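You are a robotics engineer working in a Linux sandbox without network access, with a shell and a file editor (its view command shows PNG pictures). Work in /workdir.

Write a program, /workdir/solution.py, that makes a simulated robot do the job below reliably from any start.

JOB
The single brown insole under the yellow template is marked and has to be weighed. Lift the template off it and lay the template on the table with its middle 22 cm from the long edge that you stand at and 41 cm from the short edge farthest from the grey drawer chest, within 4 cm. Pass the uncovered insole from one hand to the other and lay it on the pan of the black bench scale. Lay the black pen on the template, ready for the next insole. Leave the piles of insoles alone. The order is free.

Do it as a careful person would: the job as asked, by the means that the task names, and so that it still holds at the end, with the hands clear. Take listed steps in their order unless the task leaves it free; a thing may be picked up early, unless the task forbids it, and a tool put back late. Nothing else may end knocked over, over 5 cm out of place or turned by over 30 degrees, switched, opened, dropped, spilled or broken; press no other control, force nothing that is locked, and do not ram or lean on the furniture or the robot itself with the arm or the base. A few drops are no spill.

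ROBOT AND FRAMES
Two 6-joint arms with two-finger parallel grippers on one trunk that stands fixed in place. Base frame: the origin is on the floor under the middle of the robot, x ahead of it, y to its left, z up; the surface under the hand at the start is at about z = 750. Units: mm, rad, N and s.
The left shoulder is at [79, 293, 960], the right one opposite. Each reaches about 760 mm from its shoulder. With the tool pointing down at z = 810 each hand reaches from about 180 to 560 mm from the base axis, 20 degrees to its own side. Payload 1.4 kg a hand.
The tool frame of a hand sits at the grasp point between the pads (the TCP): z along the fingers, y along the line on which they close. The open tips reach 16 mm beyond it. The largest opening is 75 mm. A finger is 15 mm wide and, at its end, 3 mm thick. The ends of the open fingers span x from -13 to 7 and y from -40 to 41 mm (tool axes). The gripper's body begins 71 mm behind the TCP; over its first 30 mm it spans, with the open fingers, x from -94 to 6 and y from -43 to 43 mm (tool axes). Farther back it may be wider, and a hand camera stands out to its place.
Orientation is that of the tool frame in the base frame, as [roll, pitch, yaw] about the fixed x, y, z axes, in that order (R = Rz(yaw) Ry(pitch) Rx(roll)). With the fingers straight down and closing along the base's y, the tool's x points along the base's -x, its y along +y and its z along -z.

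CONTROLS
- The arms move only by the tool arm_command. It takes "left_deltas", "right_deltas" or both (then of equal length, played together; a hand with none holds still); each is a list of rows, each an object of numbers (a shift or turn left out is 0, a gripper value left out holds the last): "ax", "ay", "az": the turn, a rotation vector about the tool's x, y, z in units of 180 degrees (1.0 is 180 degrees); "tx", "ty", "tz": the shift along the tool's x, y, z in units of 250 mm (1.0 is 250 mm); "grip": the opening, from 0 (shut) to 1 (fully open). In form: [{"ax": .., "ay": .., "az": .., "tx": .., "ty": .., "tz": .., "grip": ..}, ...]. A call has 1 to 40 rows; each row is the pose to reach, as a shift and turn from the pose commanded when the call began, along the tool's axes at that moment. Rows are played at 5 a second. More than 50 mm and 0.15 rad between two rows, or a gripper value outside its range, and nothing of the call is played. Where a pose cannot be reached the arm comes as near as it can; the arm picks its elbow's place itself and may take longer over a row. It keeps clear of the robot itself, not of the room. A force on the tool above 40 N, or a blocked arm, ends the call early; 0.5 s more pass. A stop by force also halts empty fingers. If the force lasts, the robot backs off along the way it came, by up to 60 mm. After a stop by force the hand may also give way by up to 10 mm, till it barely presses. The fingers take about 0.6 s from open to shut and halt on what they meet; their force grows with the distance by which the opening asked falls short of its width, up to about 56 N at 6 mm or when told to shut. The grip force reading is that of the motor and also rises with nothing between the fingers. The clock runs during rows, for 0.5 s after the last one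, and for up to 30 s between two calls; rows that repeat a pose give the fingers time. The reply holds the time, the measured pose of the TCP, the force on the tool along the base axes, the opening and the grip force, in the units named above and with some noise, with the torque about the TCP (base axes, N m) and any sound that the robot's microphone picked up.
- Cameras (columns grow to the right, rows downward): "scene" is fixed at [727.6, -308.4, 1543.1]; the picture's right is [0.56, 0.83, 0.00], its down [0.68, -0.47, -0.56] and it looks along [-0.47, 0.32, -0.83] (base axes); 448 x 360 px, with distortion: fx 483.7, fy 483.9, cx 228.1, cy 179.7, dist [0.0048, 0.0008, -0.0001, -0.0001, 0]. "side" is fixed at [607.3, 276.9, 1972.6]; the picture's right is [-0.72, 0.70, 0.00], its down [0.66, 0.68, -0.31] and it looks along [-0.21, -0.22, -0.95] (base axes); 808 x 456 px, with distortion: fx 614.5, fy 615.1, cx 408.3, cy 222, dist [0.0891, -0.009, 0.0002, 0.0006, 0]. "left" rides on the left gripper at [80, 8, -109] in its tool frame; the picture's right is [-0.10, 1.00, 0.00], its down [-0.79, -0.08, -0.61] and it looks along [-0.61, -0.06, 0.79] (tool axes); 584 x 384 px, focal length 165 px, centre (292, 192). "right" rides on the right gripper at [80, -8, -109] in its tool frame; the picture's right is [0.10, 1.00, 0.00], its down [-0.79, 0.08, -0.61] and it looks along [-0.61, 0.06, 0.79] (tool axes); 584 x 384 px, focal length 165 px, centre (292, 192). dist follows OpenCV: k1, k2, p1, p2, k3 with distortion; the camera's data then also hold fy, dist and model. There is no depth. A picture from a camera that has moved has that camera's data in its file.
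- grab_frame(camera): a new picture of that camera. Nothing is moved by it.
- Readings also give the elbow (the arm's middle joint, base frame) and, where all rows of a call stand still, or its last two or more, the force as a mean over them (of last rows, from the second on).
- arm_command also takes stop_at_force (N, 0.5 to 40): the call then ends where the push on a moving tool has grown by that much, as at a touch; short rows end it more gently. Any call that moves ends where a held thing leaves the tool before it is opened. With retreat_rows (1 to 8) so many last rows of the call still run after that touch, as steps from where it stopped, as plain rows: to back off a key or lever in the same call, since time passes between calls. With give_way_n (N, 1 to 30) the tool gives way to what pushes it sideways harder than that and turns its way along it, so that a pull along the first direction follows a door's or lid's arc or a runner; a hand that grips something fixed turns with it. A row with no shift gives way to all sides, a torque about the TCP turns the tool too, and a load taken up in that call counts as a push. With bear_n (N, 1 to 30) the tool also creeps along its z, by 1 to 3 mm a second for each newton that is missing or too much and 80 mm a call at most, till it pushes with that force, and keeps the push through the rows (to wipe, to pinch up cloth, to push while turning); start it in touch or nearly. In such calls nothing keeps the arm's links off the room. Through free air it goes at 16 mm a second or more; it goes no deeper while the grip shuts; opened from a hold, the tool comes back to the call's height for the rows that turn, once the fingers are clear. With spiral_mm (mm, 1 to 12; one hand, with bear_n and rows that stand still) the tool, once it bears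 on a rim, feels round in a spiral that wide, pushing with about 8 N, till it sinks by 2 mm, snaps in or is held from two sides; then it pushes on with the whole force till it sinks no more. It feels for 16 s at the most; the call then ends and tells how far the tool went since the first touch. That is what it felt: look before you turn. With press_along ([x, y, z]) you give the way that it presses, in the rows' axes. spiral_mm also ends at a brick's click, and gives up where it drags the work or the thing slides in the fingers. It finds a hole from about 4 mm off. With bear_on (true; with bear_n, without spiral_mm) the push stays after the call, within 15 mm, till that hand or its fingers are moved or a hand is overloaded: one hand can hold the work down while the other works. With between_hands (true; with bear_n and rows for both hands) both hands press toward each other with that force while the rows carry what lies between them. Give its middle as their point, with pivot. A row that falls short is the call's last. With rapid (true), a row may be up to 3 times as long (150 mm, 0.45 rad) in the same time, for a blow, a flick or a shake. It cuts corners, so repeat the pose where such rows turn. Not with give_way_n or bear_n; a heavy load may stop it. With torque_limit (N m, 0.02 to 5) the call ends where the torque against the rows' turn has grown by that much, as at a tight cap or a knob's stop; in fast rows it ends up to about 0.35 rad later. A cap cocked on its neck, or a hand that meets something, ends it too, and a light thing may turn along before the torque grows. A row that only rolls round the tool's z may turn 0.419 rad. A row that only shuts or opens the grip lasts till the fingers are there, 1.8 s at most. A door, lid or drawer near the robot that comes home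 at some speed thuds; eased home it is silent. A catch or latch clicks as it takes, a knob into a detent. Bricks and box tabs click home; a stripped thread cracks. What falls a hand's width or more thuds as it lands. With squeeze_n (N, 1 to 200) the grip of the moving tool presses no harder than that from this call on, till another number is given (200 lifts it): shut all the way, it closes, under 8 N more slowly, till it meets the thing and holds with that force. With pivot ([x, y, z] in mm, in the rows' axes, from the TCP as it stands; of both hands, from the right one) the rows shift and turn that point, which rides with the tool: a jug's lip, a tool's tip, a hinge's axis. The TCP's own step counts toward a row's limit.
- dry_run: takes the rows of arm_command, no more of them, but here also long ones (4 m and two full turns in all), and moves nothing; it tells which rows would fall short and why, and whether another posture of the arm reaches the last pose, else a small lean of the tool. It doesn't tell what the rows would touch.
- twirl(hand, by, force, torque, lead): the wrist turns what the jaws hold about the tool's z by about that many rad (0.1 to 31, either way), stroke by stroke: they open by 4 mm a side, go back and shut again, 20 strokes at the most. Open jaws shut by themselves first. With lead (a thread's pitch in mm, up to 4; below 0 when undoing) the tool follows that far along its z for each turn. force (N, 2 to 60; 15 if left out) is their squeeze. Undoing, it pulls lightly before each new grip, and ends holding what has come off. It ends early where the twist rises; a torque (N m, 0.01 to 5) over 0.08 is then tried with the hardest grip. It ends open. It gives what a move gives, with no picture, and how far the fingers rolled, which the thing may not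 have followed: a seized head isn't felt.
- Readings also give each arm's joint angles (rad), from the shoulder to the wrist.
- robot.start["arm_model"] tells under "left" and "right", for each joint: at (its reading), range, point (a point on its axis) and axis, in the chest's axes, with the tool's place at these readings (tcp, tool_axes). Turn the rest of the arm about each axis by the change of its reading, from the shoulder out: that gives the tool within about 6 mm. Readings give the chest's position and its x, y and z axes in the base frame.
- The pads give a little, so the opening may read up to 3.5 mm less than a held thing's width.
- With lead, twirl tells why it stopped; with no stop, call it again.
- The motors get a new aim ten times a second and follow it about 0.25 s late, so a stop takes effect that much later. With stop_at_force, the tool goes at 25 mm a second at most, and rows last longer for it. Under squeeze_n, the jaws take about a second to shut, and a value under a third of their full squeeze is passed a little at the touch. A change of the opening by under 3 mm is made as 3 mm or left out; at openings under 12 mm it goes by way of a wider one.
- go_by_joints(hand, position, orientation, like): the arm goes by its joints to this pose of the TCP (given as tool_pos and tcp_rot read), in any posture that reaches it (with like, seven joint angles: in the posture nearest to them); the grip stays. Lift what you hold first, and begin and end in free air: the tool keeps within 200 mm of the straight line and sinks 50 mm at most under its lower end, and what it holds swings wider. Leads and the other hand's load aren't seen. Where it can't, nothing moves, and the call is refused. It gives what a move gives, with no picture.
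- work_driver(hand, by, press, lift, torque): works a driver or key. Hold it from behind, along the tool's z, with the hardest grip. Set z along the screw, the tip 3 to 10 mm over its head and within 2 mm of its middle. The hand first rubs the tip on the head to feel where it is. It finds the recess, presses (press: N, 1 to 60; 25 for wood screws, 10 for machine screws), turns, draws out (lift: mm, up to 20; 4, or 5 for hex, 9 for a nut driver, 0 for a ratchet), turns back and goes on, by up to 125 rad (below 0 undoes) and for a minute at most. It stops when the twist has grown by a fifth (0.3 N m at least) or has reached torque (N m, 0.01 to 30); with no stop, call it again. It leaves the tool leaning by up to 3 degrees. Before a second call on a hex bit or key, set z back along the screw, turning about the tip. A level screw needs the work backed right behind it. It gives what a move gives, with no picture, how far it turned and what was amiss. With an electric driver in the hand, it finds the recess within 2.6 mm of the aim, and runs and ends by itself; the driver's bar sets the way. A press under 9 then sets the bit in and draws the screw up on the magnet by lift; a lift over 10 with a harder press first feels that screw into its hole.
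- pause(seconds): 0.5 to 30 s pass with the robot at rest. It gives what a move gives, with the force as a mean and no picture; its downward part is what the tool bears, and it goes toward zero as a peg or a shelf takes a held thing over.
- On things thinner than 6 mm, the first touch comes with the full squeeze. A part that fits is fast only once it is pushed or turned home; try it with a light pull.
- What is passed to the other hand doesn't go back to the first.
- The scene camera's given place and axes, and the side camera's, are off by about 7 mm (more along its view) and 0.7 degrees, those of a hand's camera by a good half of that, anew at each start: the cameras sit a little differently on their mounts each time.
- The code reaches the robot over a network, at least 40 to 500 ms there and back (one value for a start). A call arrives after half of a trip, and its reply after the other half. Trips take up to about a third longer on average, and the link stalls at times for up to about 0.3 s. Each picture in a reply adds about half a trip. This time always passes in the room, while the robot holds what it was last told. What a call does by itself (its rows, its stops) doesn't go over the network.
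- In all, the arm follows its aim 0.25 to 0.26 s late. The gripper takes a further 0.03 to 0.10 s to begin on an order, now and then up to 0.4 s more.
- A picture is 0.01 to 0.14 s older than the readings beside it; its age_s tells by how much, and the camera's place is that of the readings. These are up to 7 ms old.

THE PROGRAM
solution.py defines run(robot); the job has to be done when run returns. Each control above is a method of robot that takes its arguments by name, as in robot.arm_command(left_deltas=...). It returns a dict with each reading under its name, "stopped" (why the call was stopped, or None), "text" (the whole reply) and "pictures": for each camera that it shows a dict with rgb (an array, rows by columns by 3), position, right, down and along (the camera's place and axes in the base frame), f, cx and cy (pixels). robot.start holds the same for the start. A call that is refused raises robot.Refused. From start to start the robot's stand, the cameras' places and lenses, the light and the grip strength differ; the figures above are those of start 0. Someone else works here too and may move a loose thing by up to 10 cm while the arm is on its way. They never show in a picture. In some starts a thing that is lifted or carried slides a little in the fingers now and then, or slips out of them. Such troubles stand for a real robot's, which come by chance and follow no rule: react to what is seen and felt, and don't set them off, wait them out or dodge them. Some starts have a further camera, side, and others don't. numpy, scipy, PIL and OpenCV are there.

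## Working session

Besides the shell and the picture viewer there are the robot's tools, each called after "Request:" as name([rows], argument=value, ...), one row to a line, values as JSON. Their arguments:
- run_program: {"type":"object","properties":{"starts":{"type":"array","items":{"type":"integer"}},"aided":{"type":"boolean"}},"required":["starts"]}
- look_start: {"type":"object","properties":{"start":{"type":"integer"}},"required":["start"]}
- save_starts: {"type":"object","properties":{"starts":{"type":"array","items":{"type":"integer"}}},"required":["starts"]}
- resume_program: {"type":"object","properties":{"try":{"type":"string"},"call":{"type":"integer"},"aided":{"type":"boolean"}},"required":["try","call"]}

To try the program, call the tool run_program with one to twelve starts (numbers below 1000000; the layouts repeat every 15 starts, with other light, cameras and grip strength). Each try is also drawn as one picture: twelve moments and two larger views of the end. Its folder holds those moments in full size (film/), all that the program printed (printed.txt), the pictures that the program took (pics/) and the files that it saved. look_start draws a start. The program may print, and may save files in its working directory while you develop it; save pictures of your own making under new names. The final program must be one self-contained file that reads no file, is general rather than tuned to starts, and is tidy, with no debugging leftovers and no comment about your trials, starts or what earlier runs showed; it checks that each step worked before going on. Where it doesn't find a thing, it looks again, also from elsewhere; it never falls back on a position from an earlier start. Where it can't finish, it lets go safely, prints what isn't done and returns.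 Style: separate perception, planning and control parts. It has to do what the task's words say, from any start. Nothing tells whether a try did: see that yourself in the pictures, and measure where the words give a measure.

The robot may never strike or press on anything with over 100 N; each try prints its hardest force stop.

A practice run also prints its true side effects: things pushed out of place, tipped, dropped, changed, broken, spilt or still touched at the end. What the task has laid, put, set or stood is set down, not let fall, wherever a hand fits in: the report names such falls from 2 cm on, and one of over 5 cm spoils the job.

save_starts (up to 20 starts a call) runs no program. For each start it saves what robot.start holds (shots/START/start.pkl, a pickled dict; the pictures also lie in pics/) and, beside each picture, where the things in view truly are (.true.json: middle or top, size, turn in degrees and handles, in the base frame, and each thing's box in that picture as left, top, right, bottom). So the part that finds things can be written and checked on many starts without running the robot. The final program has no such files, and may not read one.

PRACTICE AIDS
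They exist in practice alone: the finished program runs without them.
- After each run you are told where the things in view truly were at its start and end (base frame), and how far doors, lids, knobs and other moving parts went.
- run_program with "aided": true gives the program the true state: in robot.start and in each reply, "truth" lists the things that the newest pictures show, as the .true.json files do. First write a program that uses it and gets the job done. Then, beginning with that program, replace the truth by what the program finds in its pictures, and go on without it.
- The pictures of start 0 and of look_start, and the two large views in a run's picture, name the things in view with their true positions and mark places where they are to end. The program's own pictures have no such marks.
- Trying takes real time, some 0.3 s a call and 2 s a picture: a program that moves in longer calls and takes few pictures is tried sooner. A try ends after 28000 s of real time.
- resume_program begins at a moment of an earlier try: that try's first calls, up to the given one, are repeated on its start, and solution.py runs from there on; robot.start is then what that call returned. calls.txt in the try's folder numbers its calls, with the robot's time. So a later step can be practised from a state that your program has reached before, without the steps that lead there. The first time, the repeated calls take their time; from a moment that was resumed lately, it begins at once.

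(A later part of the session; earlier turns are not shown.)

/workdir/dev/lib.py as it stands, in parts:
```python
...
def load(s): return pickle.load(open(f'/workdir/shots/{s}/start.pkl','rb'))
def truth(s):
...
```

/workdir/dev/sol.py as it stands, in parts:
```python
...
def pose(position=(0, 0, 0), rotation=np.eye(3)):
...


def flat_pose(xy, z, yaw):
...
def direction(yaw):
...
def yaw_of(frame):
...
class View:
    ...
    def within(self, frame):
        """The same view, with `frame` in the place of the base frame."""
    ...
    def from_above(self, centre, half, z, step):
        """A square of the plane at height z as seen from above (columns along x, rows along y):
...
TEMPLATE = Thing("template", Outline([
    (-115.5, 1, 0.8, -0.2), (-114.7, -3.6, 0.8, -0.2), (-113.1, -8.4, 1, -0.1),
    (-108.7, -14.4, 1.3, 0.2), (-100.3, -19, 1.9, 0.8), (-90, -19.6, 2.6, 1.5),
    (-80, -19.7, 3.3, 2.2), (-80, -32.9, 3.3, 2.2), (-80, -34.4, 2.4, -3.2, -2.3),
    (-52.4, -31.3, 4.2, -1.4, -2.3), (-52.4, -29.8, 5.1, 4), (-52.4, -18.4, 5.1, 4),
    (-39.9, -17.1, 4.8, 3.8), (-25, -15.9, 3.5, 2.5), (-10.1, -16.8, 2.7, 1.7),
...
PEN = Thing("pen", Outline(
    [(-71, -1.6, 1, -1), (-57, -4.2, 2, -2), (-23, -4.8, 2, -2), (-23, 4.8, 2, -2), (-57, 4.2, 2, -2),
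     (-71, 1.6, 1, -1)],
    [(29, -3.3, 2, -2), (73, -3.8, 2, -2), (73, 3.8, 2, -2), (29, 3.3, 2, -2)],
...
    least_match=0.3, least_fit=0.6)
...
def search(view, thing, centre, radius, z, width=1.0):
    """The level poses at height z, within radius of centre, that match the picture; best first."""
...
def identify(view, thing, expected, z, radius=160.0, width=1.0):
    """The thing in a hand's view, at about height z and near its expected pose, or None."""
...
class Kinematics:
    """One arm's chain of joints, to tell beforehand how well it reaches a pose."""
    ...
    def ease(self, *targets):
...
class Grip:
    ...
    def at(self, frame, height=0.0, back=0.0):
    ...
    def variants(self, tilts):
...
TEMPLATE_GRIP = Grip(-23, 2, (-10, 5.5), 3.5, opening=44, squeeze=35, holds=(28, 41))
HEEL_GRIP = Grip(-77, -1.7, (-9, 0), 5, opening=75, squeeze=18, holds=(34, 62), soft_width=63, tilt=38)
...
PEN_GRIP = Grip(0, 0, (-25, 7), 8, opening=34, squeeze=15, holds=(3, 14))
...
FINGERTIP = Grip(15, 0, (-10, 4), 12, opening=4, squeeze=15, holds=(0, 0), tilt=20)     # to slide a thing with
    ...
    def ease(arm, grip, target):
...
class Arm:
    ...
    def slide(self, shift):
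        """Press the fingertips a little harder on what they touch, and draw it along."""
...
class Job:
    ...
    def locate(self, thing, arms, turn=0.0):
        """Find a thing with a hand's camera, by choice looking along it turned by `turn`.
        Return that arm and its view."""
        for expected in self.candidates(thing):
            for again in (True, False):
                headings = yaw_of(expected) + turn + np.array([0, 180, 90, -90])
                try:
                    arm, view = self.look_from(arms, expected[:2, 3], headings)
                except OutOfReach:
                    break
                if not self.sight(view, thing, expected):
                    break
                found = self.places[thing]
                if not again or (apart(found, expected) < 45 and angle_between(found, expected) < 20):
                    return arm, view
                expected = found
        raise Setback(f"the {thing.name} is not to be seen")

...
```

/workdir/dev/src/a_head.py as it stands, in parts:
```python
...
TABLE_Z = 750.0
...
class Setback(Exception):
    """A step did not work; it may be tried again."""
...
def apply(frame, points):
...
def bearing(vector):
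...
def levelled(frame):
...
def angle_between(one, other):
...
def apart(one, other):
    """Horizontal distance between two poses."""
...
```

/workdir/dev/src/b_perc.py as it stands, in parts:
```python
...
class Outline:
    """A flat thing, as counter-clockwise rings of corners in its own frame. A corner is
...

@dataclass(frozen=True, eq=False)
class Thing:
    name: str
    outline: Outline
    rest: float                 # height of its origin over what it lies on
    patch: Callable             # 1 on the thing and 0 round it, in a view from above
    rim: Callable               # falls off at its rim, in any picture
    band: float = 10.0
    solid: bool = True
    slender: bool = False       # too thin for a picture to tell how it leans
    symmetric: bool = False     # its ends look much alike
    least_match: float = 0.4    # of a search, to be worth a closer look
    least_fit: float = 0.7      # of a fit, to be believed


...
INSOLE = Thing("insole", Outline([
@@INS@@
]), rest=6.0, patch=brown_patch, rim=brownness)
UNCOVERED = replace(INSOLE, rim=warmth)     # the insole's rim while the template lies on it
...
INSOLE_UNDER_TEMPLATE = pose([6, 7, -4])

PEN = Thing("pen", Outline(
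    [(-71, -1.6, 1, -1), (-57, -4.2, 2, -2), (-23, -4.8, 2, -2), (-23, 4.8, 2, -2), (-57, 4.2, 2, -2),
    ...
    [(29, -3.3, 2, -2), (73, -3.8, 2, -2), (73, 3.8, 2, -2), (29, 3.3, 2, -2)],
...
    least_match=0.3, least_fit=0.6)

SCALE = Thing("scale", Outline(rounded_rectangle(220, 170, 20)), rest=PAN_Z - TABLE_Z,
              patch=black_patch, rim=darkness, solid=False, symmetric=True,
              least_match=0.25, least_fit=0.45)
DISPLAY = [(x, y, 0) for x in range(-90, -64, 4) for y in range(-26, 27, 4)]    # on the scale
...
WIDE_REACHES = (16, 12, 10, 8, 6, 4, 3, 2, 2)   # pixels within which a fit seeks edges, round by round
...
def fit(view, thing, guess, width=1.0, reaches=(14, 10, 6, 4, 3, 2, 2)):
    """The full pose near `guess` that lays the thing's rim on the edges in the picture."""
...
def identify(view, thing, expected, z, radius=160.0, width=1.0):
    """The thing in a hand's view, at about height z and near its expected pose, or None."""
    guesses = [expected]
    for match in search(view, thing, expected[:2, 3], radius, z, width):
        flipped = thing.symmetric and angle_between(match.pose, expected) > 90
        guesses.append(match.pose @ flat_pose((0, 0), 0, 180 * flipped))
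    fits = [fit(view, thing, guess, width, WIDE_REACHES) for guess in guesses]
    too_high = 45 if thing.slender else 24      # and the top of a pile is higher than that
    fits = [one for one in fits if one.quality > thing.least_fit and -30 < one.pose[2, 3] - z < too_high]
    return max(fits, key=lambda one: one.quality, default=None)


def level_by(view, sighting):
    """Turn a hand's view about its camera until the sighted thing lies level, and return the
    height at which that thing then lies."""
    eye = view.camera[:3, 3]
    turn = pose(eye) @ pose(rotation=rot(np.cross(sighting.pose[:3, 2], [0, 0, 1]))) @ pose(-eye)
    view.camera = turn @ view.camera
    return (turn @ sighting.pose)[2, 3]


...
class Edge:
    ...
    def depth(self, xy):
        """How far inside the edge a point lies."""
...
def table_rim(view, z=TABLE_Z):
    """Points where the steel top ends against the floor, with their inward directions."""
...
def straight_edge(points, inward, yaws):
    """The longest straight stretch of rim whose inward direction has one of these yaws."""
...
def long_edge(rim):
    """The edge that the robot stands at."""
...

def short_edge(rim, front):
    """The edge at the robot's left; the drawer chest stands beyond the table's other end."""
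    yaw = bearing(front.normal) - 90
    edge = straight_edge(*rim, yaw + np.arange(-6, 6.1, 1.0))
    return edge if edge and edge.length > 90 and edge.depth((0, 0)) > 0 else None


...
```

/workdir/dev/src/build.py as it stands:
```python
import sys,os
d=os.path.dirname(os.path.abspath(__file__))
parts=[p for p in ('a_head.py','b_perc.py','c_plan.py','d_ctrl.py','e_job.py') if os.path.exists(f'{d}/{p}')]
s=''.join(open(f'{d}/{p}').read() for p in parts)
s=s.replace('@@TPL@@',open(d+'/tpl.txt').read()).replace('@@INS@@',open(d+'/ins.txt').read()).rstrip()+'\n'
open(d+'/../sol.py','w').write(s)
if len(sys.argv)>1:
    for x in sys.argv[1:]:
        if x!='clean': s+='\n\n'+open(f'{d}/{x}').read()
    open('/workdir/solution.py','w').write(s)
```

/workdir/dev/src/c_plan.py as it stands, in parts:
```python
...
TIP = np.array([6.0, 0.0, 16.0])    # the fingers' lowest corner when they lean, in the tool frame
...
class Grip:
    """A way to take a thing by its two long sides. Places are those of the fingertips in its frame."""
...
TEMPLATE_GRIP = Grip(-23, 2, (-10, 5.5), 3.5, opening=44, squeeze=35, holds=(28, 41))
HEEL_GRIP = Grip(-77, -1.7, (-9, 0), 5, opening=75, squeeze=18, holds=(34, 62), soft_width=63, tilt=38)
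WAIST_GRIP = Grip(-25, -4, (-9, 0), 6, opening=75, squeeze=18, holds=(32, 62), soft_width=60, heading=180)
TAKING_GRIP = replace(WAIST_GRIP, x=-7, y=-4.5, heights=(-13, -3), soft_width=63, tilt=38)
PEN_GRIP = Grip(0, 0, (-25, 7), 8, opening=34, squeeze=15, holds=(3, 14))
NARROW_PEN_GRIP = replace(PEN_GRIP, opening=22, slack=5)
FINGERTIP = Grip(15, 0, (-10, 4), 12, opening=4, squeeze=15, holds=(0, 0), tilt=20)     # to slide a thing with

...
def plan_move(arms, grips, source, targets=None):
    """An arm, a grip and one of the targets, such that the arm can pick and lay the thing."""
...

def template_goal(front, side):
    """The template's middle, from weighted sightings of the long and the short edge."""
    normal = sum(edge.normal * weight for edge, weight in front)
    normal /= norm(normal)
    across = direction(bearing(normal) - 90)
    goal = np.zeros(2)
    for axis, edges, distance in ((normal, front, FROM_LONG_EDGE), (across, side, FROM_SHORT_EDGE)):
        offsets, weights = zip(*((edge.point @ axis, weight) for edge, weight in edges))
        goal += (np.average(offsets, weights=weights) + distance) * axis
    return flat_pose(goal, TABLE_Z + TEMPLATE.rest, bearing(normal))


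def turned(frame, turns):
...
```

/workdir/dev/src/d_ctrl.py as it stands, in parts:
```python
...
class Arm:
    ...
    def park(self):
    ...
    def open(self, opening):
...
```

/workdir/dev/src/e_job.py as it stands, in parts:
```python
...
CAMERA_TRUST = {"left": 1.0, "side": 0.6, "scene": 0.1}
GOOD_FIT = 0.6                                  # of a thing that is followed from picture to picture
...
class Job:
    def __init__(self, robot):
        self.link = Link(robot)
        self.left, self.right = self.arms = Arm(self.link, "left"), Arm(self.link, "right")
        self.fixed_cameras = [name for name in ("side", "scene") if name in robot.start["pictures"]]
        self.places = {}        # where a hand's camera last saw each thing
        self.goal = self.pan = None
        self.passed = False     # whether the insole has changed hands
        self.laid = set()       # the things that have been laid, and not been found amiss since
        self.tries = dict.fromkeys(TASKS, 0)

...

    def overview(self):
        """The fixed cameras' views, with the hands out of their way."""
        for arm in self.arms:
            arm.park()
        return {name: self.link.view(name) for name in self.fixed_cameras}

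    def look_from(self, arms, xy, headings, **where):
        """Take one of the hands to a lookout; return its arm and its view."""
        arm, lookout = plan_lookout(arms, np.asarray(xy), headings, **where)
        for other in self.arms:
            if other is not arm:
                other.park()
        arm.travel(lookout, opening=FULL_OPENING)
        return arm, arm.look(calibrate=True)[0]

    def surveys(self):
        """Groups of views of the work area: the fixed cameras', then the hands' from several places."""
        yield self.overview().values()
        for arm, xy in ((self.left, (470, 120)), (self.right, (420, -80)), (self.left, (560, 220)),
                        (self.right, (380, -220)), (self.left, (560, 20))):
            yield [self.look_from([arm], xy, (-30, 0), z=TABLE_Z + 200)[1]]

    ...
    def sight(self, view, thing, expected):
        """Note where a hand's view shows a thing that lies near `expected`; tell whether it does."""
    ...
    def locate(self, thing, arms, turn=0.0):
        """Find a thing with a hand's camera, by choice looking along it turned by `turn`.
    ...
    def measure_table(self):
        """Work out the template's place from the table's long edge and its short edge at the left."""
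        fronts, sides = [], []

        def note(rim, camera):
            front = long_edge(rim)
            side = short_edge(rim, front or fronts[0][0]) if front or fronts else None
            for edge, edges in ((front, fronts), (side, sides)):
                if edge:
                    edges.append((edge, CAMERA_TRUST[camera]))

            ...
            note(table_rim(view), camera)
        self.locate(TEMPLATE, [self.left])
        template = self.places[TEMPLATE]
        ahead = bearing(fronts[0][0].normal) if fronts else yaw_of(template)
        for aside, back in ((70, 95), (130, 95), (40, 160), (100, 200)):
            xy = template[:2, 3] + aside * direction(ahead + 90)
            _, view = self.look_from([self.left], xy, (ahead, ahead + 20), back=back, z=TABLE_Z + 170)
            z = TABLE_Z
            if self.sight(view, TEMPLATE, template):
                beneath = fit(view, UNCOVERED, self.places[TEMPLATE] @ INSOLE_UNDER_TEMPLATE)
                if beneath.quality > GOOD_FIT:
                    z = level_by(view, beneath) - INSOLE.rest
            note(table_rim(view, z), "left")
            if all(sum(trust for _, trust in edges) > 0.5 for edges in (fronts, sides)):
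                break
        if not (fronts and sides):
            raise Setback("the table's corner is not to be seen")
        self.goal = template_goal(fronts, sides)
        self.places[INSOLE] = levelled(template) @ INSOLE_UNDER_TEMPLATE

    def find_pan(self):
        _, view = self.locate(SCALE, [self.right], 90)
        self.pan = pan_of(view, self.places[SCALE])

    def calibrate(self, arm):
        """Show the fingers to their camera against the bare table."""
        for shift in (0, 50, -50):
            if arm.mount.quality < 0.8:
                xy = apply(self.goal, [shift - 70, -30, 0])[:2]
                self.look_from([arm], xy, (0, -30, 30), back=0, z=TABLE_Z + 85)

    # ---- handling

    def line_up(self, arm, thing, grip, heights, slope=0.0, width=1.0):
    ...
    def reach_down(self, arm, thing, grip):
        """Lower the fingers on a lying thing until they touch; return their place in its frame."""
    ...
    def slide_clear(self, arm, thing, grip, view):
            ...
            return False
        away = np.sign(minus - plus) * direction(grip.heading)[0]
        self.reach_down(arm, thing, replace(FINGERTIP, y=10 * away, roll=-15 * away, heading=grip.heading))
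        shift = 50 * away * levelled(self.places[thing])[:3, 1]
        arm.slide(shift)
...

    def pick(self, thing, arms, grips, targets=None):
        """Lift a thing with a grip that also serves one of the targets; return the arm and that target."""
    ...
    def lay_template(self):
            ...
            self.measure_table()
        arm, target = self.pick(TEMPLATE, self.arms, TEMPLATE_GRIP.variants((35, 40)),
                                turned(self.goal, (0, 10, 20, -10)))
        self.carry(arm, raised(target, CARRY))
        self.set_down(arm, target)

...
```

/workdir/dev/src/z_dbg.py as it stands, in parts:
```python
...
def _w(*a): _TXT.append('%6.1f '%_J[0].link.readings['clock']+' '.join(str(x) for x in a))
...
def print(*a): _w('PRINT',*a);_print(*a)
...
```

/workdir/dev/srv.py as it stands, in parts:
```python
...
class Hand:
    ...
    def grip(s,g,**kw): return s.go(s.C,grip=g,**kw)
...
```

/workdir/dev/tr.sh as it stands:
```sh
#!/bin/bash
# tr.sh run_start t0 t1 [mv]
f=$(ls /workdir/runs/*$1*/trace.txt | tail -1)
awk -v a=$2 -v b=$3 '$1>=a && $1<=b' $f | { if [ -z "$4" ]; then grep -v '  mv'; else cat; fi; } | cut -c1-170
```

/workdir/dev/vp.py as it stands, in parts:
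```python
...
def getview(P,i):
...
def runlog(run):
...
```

View /workdir/dev/out/t.png

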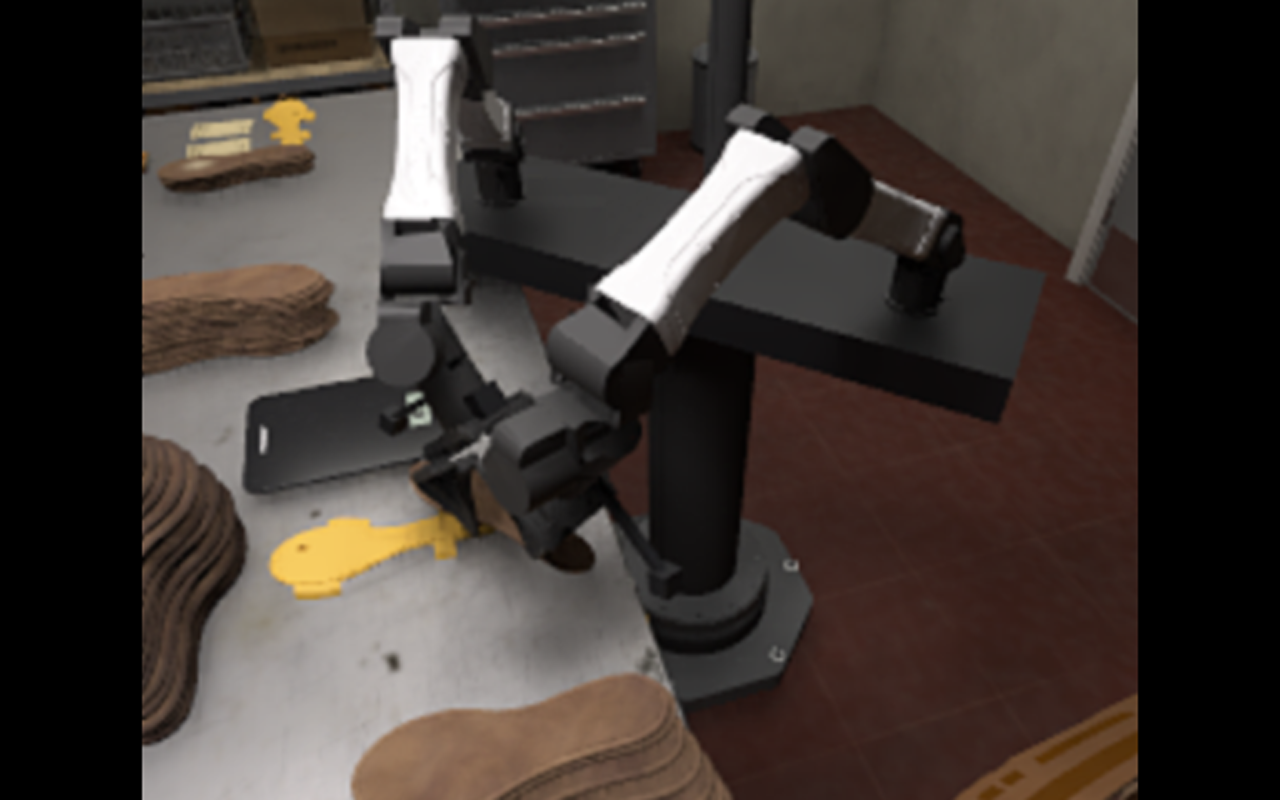

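```bash
cd /workdir/dev; cat > t8.py <<'E'
from lib import load
from sol import *
import sol
st=load(0);K={s:Kinematics(st,s) for s in('left','right')}
print(K['left'].low,K['left'].high)
U=np.array([1,1])/2**.5;V=np.array([1,-1])/2**.5
STANDS=np.array([(501,98.5),(607.5,205),(608,63),(537,134),(572,98),(572,169)])
def best(arms,grips,p): return max(K[a].ease(g.at(p),g.at(p,60)) for a in arms for g in grips)
print('dir      ',*['%5d'%a for a in range(0,360,45)])
for c in STANDS:
    print(c)
    rows={'heel42':(c+[9,1],-45,756,['left'],[replace(HEEL_GRIP,tilt=42)]),'tmpl':(c,-45,758,['left'],TEMPLATE_GRIP.variants((35,42))),
     'pen':(c+[-196,-109],-108,755,['left','right'],PEN_GRIP.variants((30,38))),
     'tip35':(c+[9,1],-45,756,['left'],[replace(FINGERTIP,tilt=35,y=-10,roll=15)]),
     'tip45':(c+[9,1],-45,756,['left'],[replace(FINGERTIP,tilt=45,y=-10,roll=15)]),
     'tip45r0':(c+[9,1],-45,756,['left'],[replace(FINGERTIP,tilt=45,y=-10)]),
     'tip42h45':(c+[9,1],-45,756,['left'],[replace(FINGERTIP,tilt=42,y=-10,heading=45)]),
     'tip42h90R':(c+[9,1],-45,756,['right'],[replace(FINGERTIP,tilt=42,y=-10,heading=h) for h in(60,90)])}
    for n,(xy,yaw,z,arms,g) in rows.items():
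        print('  %-9s'%n,*['%5.2f'%best(arms,g,flat_pose(xy+100*direction(a-45),z,yaw)) for a in range(0,360,45)])
E
python3 t8.py
```

```text
[-2.58309 -1.53589  0.03491 -1.53589  0.03491 -2.05949] [3.01942 2.05949 3.05433 1.53589 3.10669 2.05949]
dir           0    45    90   135   180   225   270   315
[501.   98.5]
  heel42     1.01  1.07  0.89  0.56  0.24  0.15  0.39  0.74
  tmpl       1.18  1.16  1.13  0.81  0.49  0.46  0.73  1.13
  pen        0.89  0.98  1.10  0.97  0.66  0.51  0.87  1.00
  tip35      0.82  0.88  1.21  0.79  0.52  0.57  0.91  1.13
  tip45      1.10  1.11  1.02  0.63  0.36  0.39  0.70  1.08
  tip45r0    1.02  1.00  1.12  0.79  0.47  0.45  0.74  1.14
  tip42h45   0.82  0.92  1.17  0.76  0.51  0.59  0.94  1.08
  tip42h90R  0.84 -1.00 -1.00  0.16  1.01  1.11  0.92  1.11
[607.5 205. ]
  heel42     0.90  0.59  0.77  0.92  0.81  0.59  0.72  1.11
  tmpl       0.54 -1.00  0.50  0.96  1.03  0.84  1.04  1.13
  pen        1.13  0.62  0.37  0.67  1.19  1.02  0.88  1.03
  tip35     -1.00 -1.00  0.48  1.13  0.92  0.82  1.08  0.85
  tip45      0.65  0.44  0.81  1.12  0.77  0.66  0.89  1.10
  tip45r0    0.13 -1.00  0.26  0.95  0.98  0.82  1.02  0.96
  tip42h45   0.15 -1.00  0.66  1.18  0.85  0.78  1.06  0.89
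  tip42h90R -1.00 -1.00 -1.00 -1.00 -1.00 -1.00  0.52 -1.00
[608.  63.]
  heel42     0.63  0.50  0.90  1.07  0.72  0.65  0.92  1.10
  tmpl      -1.00 -1.00  0.53  1.11  1.04  1.00  1.17  0.73
  pen        1.00  1.05  1.13  1.07  0.88  0.97  0.97  0.73
  tip35     -1.00 -1.00 -1.00  1.01  1.08  1.13  0.89 -1.00
  tip45     -1.00 -1.00  0.64  1.15  0.89  0.91  1.13  0.56
  tip45r0   -1.00 -1.00  0.08  1.04  1.03  1.00  1.11  0.36
  tip42h45  -1.00 -1.00  0.12  1.06  1.07  1.13  0.86 -1.00
  tip42h90R -1.00 -1.00 -1.00 -1.00  0.52  1.12  1.17  0.84
[537. 134.]
  heel42     1.15  1.10  1.02  0.76  0.41  0.27  0.47  0.83
  tmpl       1.05  0.95  1.06  1.00  0.64  0.56  0.80  1.21
  pen        0.91  1.09  1.21  1.10  0.90  0.53  0.84  0.96
  tip35      0.69  0.69  1.08  0.94  0.62  0.62  0.93  1.08
  tip45      1.03  1.01  1.18  0.78  0.47  0.45  0.73  1.14
  tip45r0    0.86  0.77  1.07  0.97  0.62  0.54  0.80  1.17
  tip42h45   0.71  0.75  1.14  0.88  0.59  0.62  0.95  1.07
  tip42h90R  0.13 -1.00 -1.00 -1.00  0.52  1.15  1.20  1.06
[572.  98.]
  heel42     1.03  0.92  1.06  0.90  0.55  0.45  0.68  1.07
  tmpl       0.66  0.55  0.93  1.11  0.82  0.76  1.05  1.12
  pen        1.00  1.10  1.19  1.10  0.84  0.73  0.98  0.86
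  tip35     -1.00 -1.00  0.73  1.17  0.84  0.86  1.21  0.66
  tip45      0.60  0.60  1.03  0.99  0.67  0.67  0.99  1.03
  tip45r0    0.28  0.04  0.76  1.08  0.80  0.76  1.06  0.92
  tip42h45  -1.00 -1.00  0.81  1.12  0.81  0.86  1.11  0.63
  tip42h90R -1.00 -1.00 -1.00 -1.00  0.56  1.15  1.20  0.97
[572. 169.]
  heel42     1.14  0.95  0.98  0.94  0.60  0.42  0.58  0.95
  tmpl       0.85  0.65  0.91  1.04  0.82  0.68  0.90  1.18
  pen        1.04  1.06  0.90  1.10  1.15  0.76  0.84  0.91
  tip35      0.47  0.35  0.84  1.11  0.75  0.70  0.99  0.99
  tip45      0.88  0.79  1.08  0.95  0.61  0.54  0.80  1.16
  tip45r0    0.63  0.39  0.78  0.99  0.78  0.66  0.90  1.12
  tip42h45   0.53  0.49  0.95  1.04  0.70  0.68  0.99  1.00
  tip42h90R -1.00 -1.00 -1.00 -1.00 -1.00  0.78  1.01  0.63
```

```bash
cd /workdir; dev/tr.sh 015_start107 270 375 | grep -v 'mount\|crowd' | cut -c1-130 | head -60; python3 dev/vp.py 015_start107 3 0.9 0 0 584 384 48 49 50 51 52 53
```

```text
 271.6   search 39 pen 0.67 [410. -48.] -108; 0.39 [436.  40.] 75; 0.36 [ 382. -140.] -105;
 271.6   search 40 pen 0.65 [406. -54.] -108; 0.43 [ 358. -220.] -132; 0.43 [ 414. -164.] 42;
 279.2   search 41 pen 0.59 [404. -52.] -108; 0.40 [434.  38.] 72; 0.30 [ 380. -148.] -102;
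 279.2   fit 41 pen 0.82 w1.00 [407.6 -45.1 761.9] [   0.2    0.7 -107.1]
 279.2   fit 41 pen 0.82 w1.00 [407.7 -45.1 761.9] [   0.2    0.7 -107.1]
 279.2   fit 41 pen 1.00 w1.00 [436.9  51.1 770.8] [   0.8    0.3 -106.2]
 279.2   fit 41 pen 0.29 w1.00 [ 376.3 -190.7  746.6] [  0.    0.7 -95. ]
 281.5   search 42 pen 0.60 [408.9 -52.9] -108; 0.45 [434.9  37.1] 75;
 281.5   fit 42 pen 0.33 w1.00 [439.3  59.6 772.5] [   0.2    0.3 -101.8]
 281.5   fit 42 pen 0.87 w1.00 [412.4 -43.5 761.7] [   0.1    0.1 -107. ]
 281.5   fit 42 pen 0.33 w1.00 [437.9  56.  768.2] [   0.2   -0.  -101.6]
 281.5 plan right 0 180.0 30 [ 589.7 -100.6  761.3] [  0.    0.  151.1]
 292.0   search 43 pen 0.59 [402.4 -51.5] -108; 0.38 [430.4  34.5] 72; 0.31 [ 372.4 -143.5] -108;
 292.0   fit 43 pen 0.81 w1.00 [402.5 -56.  765.8] [   0.    -1.6 -106.9]
 292.0   fit 43 pen 0.81 w1.00 [402.6 -56.  765.7] [   0.    -1.5 -106.9]
 292.0   fit 43 pen 0.53 w1.00 [425.6  20.9 786.4] [   0.3   -0.3 -105.4]
 292.0   fit 43 pen 0.72 w1.00 [ 376.1 -143.8  750.9] [  -0.2    0.3 -105.4]
 295.8   fit 44 pen 0.70 w1.00 [407.6 -60.  764.3] [  -0.1   -2.2 -106.8]
 295.8  follow pen [-2.3 -5.2 47.4]
 297.6   fit 45 pen 0.57 w1.00 [409.5 -60.1 762.4] [  -0.8   -0.5 -107. ]
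 297.6 PRINT Setback in laying the pen on the template: the pen has moved.
 297.6 == recover
 301.4 == pick
 310.8   search 46 pen 0.61 [403.6 -52. ] -108; 0.40 [429.6  38. ] 75; 0.32 [ 377.6 -146. ] -105;
 310.8   fit 46 pen 0.87 w1.00 [406.9 -45.5 762.6] [   0.3    0.7 -107.1]
 310.8   fit 46 pen 0.87 w1.00 [406.8 -45.7 762.1] [   0.4    0.6 -107.1]
 310.8   fit 46 pen 0.96 w1.00 [436.   50.5 771.9] [   0.8    0.2 -106.1]
 310.8   fit 46 pen 0.38 w1.00 [ 384.3 -156.1  767.2] [ -0.   -0.3 -96.9]
 313.3   search 47 pen 0.59 [410.  -51.5] -108; 0.44 [436.   38.5] 75;
 313.3   fit 47 pen 0.38 w1.00 [442.3  63.9 776.9] [   0.3    0.5 -104.1]
 313.3   fit 47 pen 0.91 w1.00 [412.6 -42.3 762.3] [  -0.1    0.2 -107. ]
 313.3   fit 47 pen 0.34 w1.00 [438.8  58.8 769.8] [   0.2   -0.1 -102. ]
 313.3 plan right 0 180.0 30 [ 589.7 -100.6  761.3] [  0.    0.  151.1]
 323.9   search 48 pen 0.60 [402.6 -52.3] -108; 0.38 [430.6  33.7] 72; 0.30 [ 376.6 -144.3] -105;
 323.9   fit 48 pen 0.81 w1.00 [402.9 -56.6 766.4] [   0.1   -1.9 -106.8]
 323.9   fit 48 pen 0.81 w1.00 [402.9 -56.6 766.3] [   0.1   -1.8 -106.8]
 323.9   fit 48 pen 0.53 w1.00 [425.4  19.7 788.3] [   0.2   -0.3 -105. ]
 323.9   fit 48 pen 0.69 w1.00 [ 375.8 -144.1  751.2] [  -0.4    0.4 -106.3]
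 327.6   fit 49 pen 0.66 w1.00 [407.8 -59.9 764.1] [  -0.    -2.  -106.8]
 327.6  follow pen [-1.4 -5.6 48.2]
 329.3   fit 50 pen 0.59 w1.00 [409.8 -59.9 762.3] [  -0.8   -0.5 -106.9]
 329.3 PRINT Setback in laying the pen on the template: the pen has moved.
 329.3 == recover
 333.4 == pick
 342.7   search 51 pen 0.60 [403.8 -51.9] -108; 0.40 [433.8  38.1] 72; 0.31 [ 379.8 -147.9] -102;
 342.7   fit 51 pen 0.86 w1.00 [407.4 -44.9 762.9] [   0.3    0.8 -107.1]
 342.7   fit 51 pen 0.85 w1.00 [407.3 -45.1 762.5] [   0.3    0.7 -107.1]
 342.7   fit 51 pen 1.00 w1.00 [436.8  50.6 771.4] [   0.8    0.2 -106.5]
 342.7   fit 51 pen 0.40 w1.00 [ 384.7 -155.6  767. ] [ -0.   -0.2 -97.2]
 345.2   search 52 pen 0.60 [408.8 -51.4] -108; 0.45 [434.8  36.6] 75;
 345.2   fit 52 pen 0.36 w1.00 [442.2  63.9 776.2] [   0.3    0.5 -103.7]
 345.2   fit 52 pen 0.88 w1.00 [412.1 -43.7 760.8] [   0.1    0.1 -107. ]
 345.2   fit 52 pen 0.40 w1.00 [440.3  59.8 771.6] [   0.2    0.1 -103.1]
 345.2 plan right -15 180.0 38 [ 589.7 -100.6  761.3] [  0.    0.  151.1]
 355.7   search 53 pen 0.60 [402.1 -51.7] -108; 0.39 [430.1  32.3] 72; 0.31 [ 376.1 -145.7] -105;
 355.7   fit 53 pen 0.81 w1.00 [402.5 -56.2 765.1] [  -0.    -1.5 -106.9]
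 355.7   fit 53 pen 0.81 w1.00 [402.5 -56.1 764.9] [  -0.    -1.5 -106.9]
 355.7   fit 53 pen 0.56 w1.00 [427.6  28.9 767.4] [   0.4   -0.5 -105.4]
 355.7   fit 53 pen 0.69 w1.00 [ 376.3 -143.   746.1] [  -0.3    0.2 -104.7]
 359.1   fit 54 pen 0.81 w1.00 [414.7 -41.8 742. ] [  -0.     1.5 -106.4]
```

```bash
cd /workdir; python3 dev/vp.py 015_start107 2 1.7 70 0 520 280 41 43 45 56
```

```text
(no output)
```

View /workdir/dev/out/t.png

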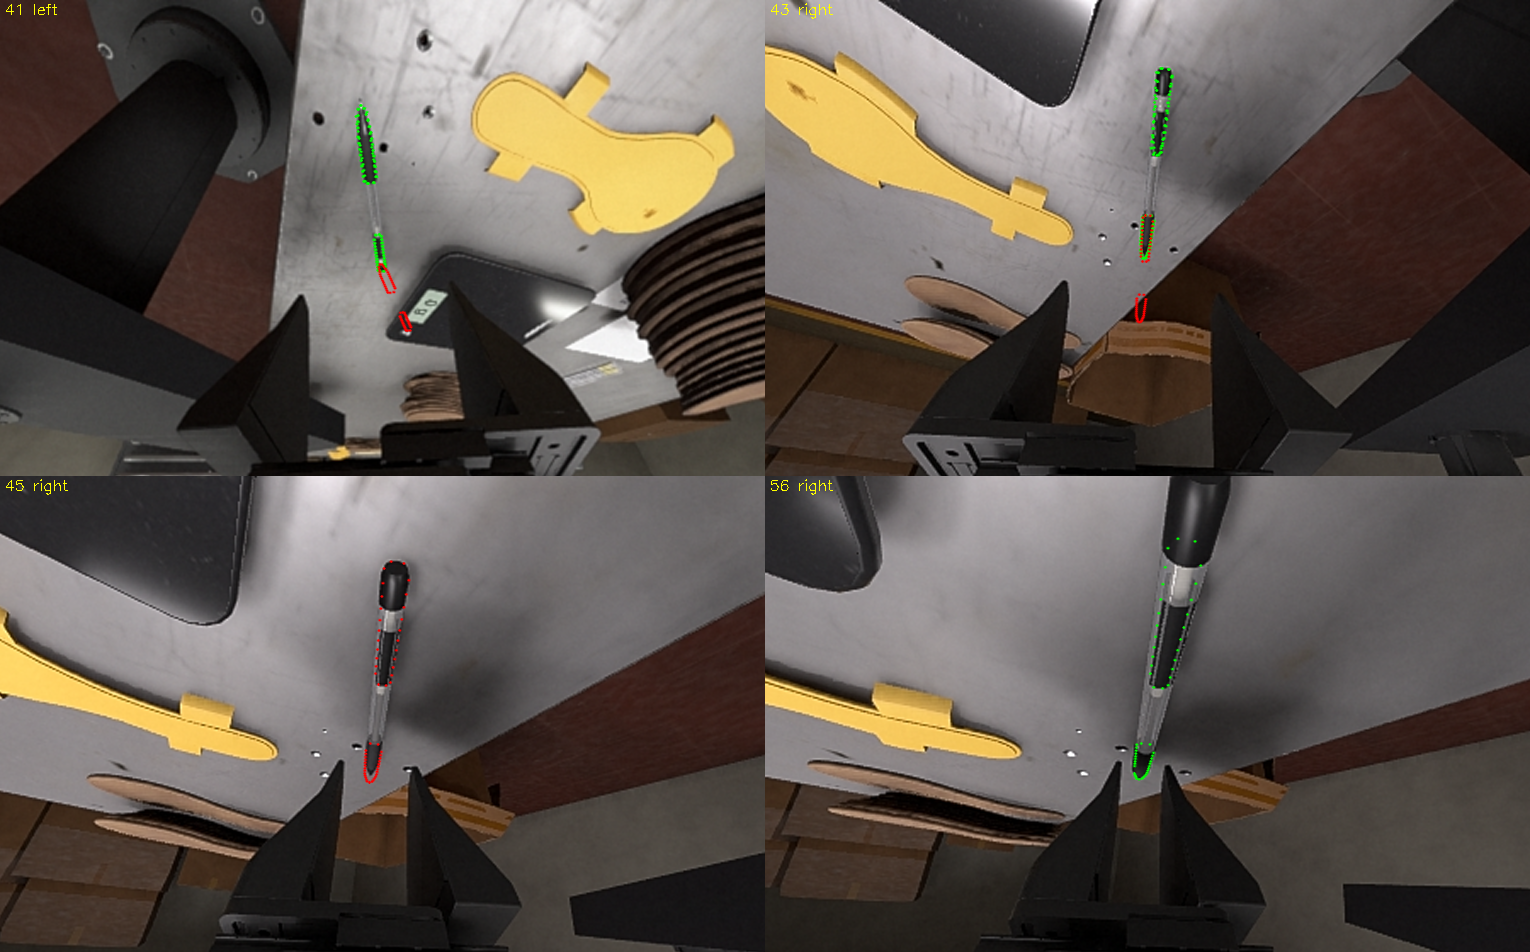

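```bash
cd /workdir/dev; cat > t9.py <<'E'
from vp import *
from lib import truth
print(truth(0)['pen'])
ims=[]
for run,i in (('015_start107',41),('015_start107',42),('015_start107',43),('015_start107',44),('015_start107',45),('013',36),('013',39)):
    L,P=runlog(run);v=getview(P,i)
    c=np.array([583,-92.]) if '107' in run else np.array([470,-50.])
    t=identify(v,TEMPLATE,flat_pose(c,755,-46),755)
    if t is None: print('none',i);continue
    # table plane from the template (which lies with its origin 5 mm up)
    F=t.pose;w=v.within(F);z=-0.5 if '107' in run else 9
    s=search(w,PEN,(-152,-90) if '107' in run else (10,0),60,z)[0];print(i,t.quality,s.pose[:2,3],yaw_of(s.pose))
    if abs((yaw_of(s.pose)+30+180)%360-180)>90: s.pose=s.pose@flat_pose((0,0),0,180)
    col,_,_=w.within(s.pose).from_above((0,0),100,0,0.125);im=np.clip(col[800-90:800+90,:,::-1],0,255).astype(np.uint8).copy()
    for x in range(-90,91,10): cv2.line(im,(800+8*x,0),(800+8*x,12+12*(x%50==0)),(0,0,255))
    for y in(-5,0,5): cv2.line(im,(0,90+8*y),(60,90+8*y),(0,0,255))
    ims.append(im)
cv2.imwrite('out/t.png',np.vstack(ims))
E
python3 t9.py
```

```text
{'name': 'pen', 'centre': [305.0, -11.0, 755.0], 'size': [150.0, 10.0, 10.0], 'yaw': -108.0, 'tilt': 0, 'foot_top_z': [750.0, 761.0], 'box': [97, 82, 215, 112]}
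41 0.9830252175881071 [-150. -100.] -63.000000000000014
42 0.9868167580672307 [-150. -100.] -63.000000000000014
43 1.0000000000000002 [-154.  -88.] -63.000000000000014
44 0.9908418483595702 [-154.  -86.] -63.000000000000014
45 1.0000000000000002 [-156.  -82.] -63.000000000000014
36 0.9734883747783638 [18.  0.] 0.0
39 0.9555486931869853 [18.  0.] 0.0
```

View /workdir/dev/out/t.png

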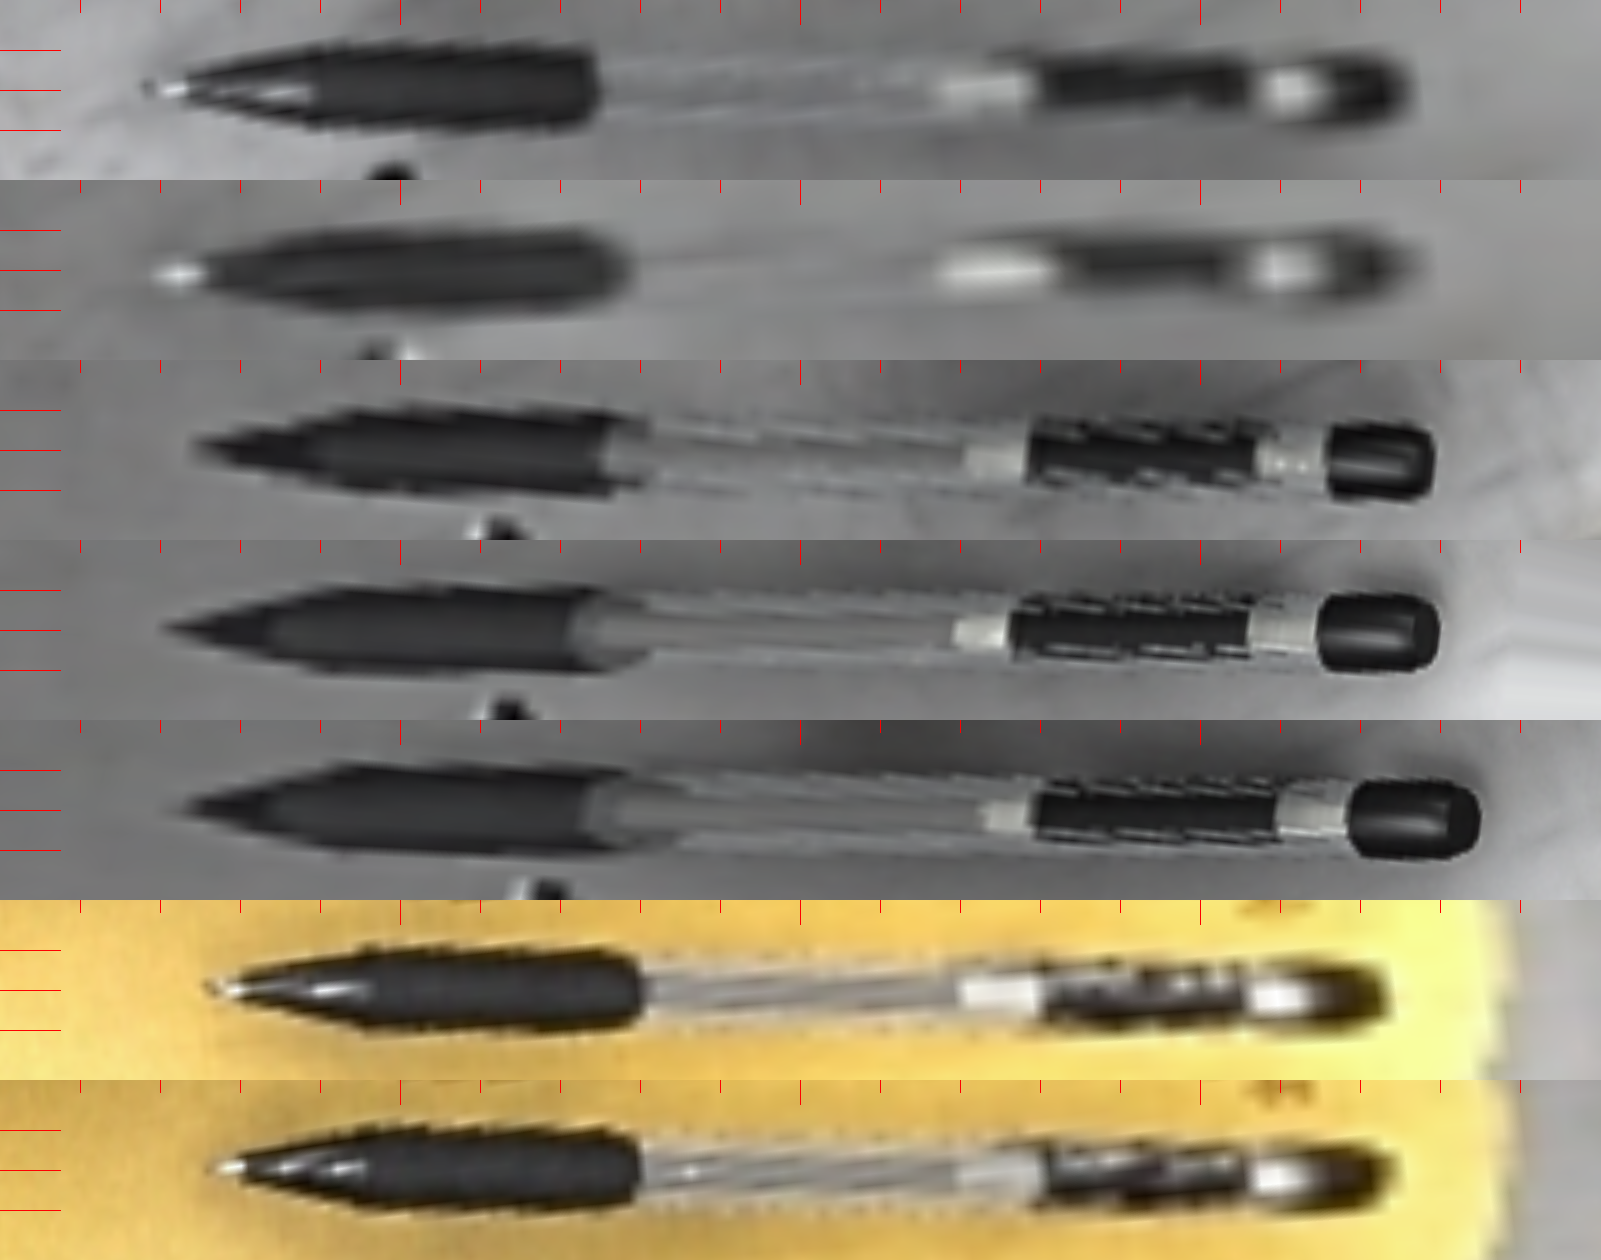

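```bash
cd /workdir/dev/src; cat > ed.py <<'E'
def sub(f,a,b):
    s=open(f).read(); assert s.count(a)==1,(f,a,s.count(a)); open(f,'w').write(s.replace(a,b))
def between(f,a,b,new):
    s=open(f).read();i=s.index(a);j=s.index(b,i) if b else len(s);open(f,'w').write(s[:i]+new+s[j:])
H,P,C,D,J,Z='a_head.py','b_perc.py','c_plan.py','d_ctrl.py','e_job.py','z_dbg.py'
E
python3 - <<'E'
from ed import *
between(P,'PEN = Thing(','SCALE = Thing','''PEN = Thing("pen", Outline(     # its black parts: cone and grip, core, button
    rod((-71.5, 1.3), (-56, 4.5), (-50, 5), (-22, 5)), rod((30, 3), (55.5, 3)), rod((64, 4.3), (74, 4.3)),
), rest=5.0, patch=black_streak, rim=darkness, band=8.0, slender=True, symmetric=True,
    least_match=0.3, least_fit=0.55)

''')
sub(P,'''@dataclass(frozen=True, eq=False)''','''def rod(*sections):
    """The ring of a round bar along x, from its (x, radius) sections."""
    def half(sections, sign):
        x, radius = sections[-1]
        return [(x, sign * radius, 0.1, -0.1) for x, radius in sections] + [(x, 0, radius, -radius)]

    return half(sections, -1) + half(sections[::-1], 1)


@dataclass(frozen=True, eq=False)''')
between(P,'    guesses = [expected]\n','def level_by','''    guesses = [match.pose for match in search(view, thing, expected[:2, 3], radius, z, width)]
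    too_high = 45 if thing.slender else 24      # the top of a pile is higher than that
    for guess in guesses + [expected]:
        if thing.symmetric and angle_between(guess, expected) > 90:
            guesses = [guess, guess @ flat_pose((0, 0), 0, 180)]
        found = fit(view, thing, guess, width, WIDE_REACHES)
        if found.quality > thing.least_fit and -30 < found.pose[2, 3] - z < too_high:
            return found
    return None


''')
sub(P,'''        if thing.symmetric and angle_between(guess, expected) > 90:
            guesses = [guess, guess @ flat_pose((0, 0), 0, 180)]
''','')
sub(P,'''    symmetric: bool = False     # its ends look much alike
''','')
sub(P,'slender=True, symmetric=True,\n    least_match','slender=True, least_match')
sub(P,'solid=False, symmetric=True,\n              least_match','solid=False, least_match')
between(P,'''def short_edge''','# =====','''def short_edge(rim, front, inner):
    """The edge at the robot's left, beyond the point `inner`; the drawer chest stands at the
    table's other end."""
    points, inward = rim
    yaw = bearing(front.normal) - 90
    plausible = (front.depth(points) > 15) & ((inner - points) @ direction(yaw) > 60)
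    edge = straight_edge(points[plausible], inward[plausible], yaw + np.arange(-6, 6.1, 1.0))
    return edge if edge and edge.length > 90 else None


''')
sub(C,'''def template_goal(front, side):
    """The template's middle, from weighted sightings of the long and the short edge."""
''','''def agreeing(edges):
    """Of weighted sightings of one edge, the group with the most weight that agrees."""
    groups = [[(other, weight) for other, weight in edges if abs(other.depth(edge.point)) < 35]
              for edge, _ in edges]
    return max(groups, key=weight_of, default=[])


def weight_of(edges):
    return sum(weight for _, weight in edges)


def template_goal(front, side):
    """The template's middle, from weighted sightings of the long and the short edge."""
''')
between(J,'''        fronts, sides = [], []
''','    def find_pan','''        self.locate(TEMPLATE, [self.left])
        template = self.places[TEMPLATE]
        fronts, sides = [], []

        def note(rim, camera):
            front = long_edge(rim)
            if front:
                fronts.append((front, CAMERA_TRUST[camera]))
            side = short_edge(rim, front or agreeing(fronts)[0][0], template[:2, 3]) if fronts else None
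            if side:
                sides.append((side, CAMERA_TRUST[camera]))

        for camera, view in self.fixed_views.items():
            note(table_rim(view), camera)
        ahead = bearing(fronts[0][0].normal) if fronts else yaw_of(template)
        for aside, back in ((70, 95), (130, 95), (40, 160), (100, 200)):
            xy = template[:2, 3] + aside * direction(ahead + 90)
            _, view = self.look_from([self.left], xy, (ahead, ahead + 20), back=back, z=TABLE_Z + 170)
            z = TABLE_Z
            if self.sight(view, TEMPLATE, template):
                beneath = fit(view, UNCOVERED, self.places[TEMPLATE] @ INSOLE_UNDER_TEMPLATE)
                if beneath.quality > GOOD_FIT:
                    z = level_by(view, beneath) - INSOLE.rest
            note(table_rim(view, z), "left")
            if min(weight_of(agreeing(fronts)), weight_of(agreeing(sides))) > CAMERA_TRUST["left"]:
                break
        if not (fronts and sides):
            raise Setback("the table's corner is not to be seen")
        self.goal = template_goal(agreeing(fronts), agreeing(sides))
        self.places[INSOLE] = levelled(template) @ INSOLE_UNDER_TEMPLATE

''')
sub(J,'''"""Work out the template's place from the table's long edge and its short edge at the left."""''','''"""Work out the template's place from the table's edges, each seen twice if possible."""''')
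sub(J,'''        self.places = {} ''','''        self.fixed_views = {}   # their latest views
        self.places = {} ''')
between(J,'    def overview','    def look_from','')
sub(J,'''        yield self.overview().values()
''','''        for arm in self.arms:
            arm.park()
        self.fixed_views = {name: self.link.view(name) for name in self.fixed_cameras}
        yield self.fixed_views.values()
''')
sub(C,'soft_width=63, tilt=38)\nWAIST','soft_width=63, tilt=42)\nWAIST')
sub(C,'x=-7, y=-4.5, heights=(-13, -3), soft_width=63, tilt=38)','x=-2, y=-4.5, heights=(-12, -2), soft_width=64, tilt=42)')
sub(C,'FINGERTIP = Grip(15, 0, (-10, 4), 12, opening=4, squeeze=15, holds=(0, 0), tilt=20) ','FINGERTIP = Grip(-25, 0, (-8, 6), 15, opening=4, squeeze=15, holds=(0, 0), tilt=30) ')
sub(C,'HEEL_GRIP = Grip','TEMPLATE_END_GRIP = replace(TEMPLATE_GRIP, x=-90, y=1, opening=52, holds=(35, 46))\nHEEL_GRIP = Grip')
sub(J,'''        self.reach_down(arm, thing, replace(FINGERTIP, y=10 * away, roll=-15 * away, heading=grip.heading))
''','''        presses = [replace(FINGERTIP, x=x, y=8 * away, roll=-15 * away, heading=grip.heading, tilt=tilt)
                   for x in (-25, -70) for tilt in (30, 42)]
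        self.reach_down(arm, thing, plan_move([arm], presses, self.places[thing])[1])
''')
sub(J,'''        arm, target = self.pick(TEMPLATE, self.arms, TEMPLATE_GRIP.variants((35, 40)),
                                turned(self.goal, (0, 10, 20, -10)))
''','''        grips = TEMPLATE_GRIP.variants((35, 42)) + [TEMPLATE_END_GRIP, replace(TEMPLATE_END_GRIP, tilt=42)]
        arm, target = self.pick(TEMPLATE, self.arms, grips, turned(self.goal, (0, 10, 20, -10)))
''')
E
python3 build.py z_dbg.py; cd ..; cat > t10.py <<'E'
from vp import *
import glob,os
np.set_printoptions(precision=1,suppress=True,linewidth=200)
for run in ('013','014_start103','014_start105','015_start107','015_start108'):
    L,P=runlog(run);seen=set();o=run[-3:]
    for l in L:
        if l[2]=='pen' and l[1] not in seen and len(seen)<(16 if '107' in run else 7):
            seen.add(l[1]);v=getview(P,l[1]);v.camera=l[3]
            far=apply(inv(l[5])@v.tool,TIP)[2]>80
            r=identify(v,PEN,l[4],755) if far else fit(v,PEN,l[4])
            o+=' | %.2f>%.2f z%.0f>%.0f'%(l[6],r.quality,l[5][2,3],r.pose[2,3])+('!' if apart(r.pose,l[5])>20 else '') if r else ' | none'
    print(o)
E
python3 t10.py
```

```text
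013 | 0.93>0.95 z775>771 | 0.78>0.98 z771>766 | 0.84>0.95 z769>765 | 0.84>0.94 z769>765 | 0.80>0.94 z765>763 | 0.69>1.00 z801>801 | 0.79>0.81 z798>795
103 | 0.90>0.94 z749>749 | 0.86>0.93 z751>748 | 0.87>0.90 z751>749 | 0.88>0.88 z752>749 | 0.82>0.85 z750>749 | 0.91>0.92 z790>786 | 0.81>0.88 z770>768
105 | 0.75>0.90 z781>765 | 0.86>0.91 z766>763 | 0.89>0.91 z764>762 | 0.75>0.91 z764>761 | 0.77>0.90 z763>760 | 0.76>0.88 z763>761 | 0.80>0.85 z761>759
107 | 0.82>0.94 z762>760 | 0.33>0.90 z773>760! | 0.81>0.88 z766>763 | 0.70>0.84 z764>758 | 0.57>0.87 z762>755 | 0.87>0.95 z763>760 | 0.38>0.97 z777>761! | 0.81>0.88 z766>762 | 0.66>0.84 z764>761 | 0.59>0.85 z762>758 | 0.86>0.94 z763>759 | 0.36>0.90 z776>760! | 0.81>0.86 z765>762 | 0.81>0.89 z742>753 | 0.66>0.85 z743>753 | 0.66>0.89 z744>753
108 | 0.89>0.94 z758>756 | 0.43>0.87 z769>755! | 0.86>0.96 z758>756 | 0.88>0.97 z758>756 | 0.86>0.92 z757>756 | 0.84>0.90 z757>756 | 0.94>0.97 z794>793
```

```bash
cd /workdir/dev/src; python3 - <<'E'
from ed import *
sub(J,'''                if not again or (apart(found, expected) < 45 and angle_between(found, expected) < 20):
''','''                askew = abs(direction(yaw_of(found) - yaw_of(expected))[1])
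                if not again or (apart(found, expected) < 45 and askew < 0.35):
''')
E
cat > x_slide.py <<'E'
TEMPLATE_GRIP=TEMPLATE_END_GRIP
_li=Job.lay_insole
def _lay(self):
    if self.tries[INSOLE]==1:
        arm,view=self.locate(INSOLE,[self.left])
        self.reach_down(arm,INSOLE,replace(FINGERTIP,y=-8,roll=15,tilt=42))
        arm.slide(80*levelled(self.places[INSOLE])[:3,1])
        _w('SLID')
    _li(self)
Job.lay_insole=_lay
E
python3 build.py z_dbg.py x_slide.py
```

```text
(no output)
```

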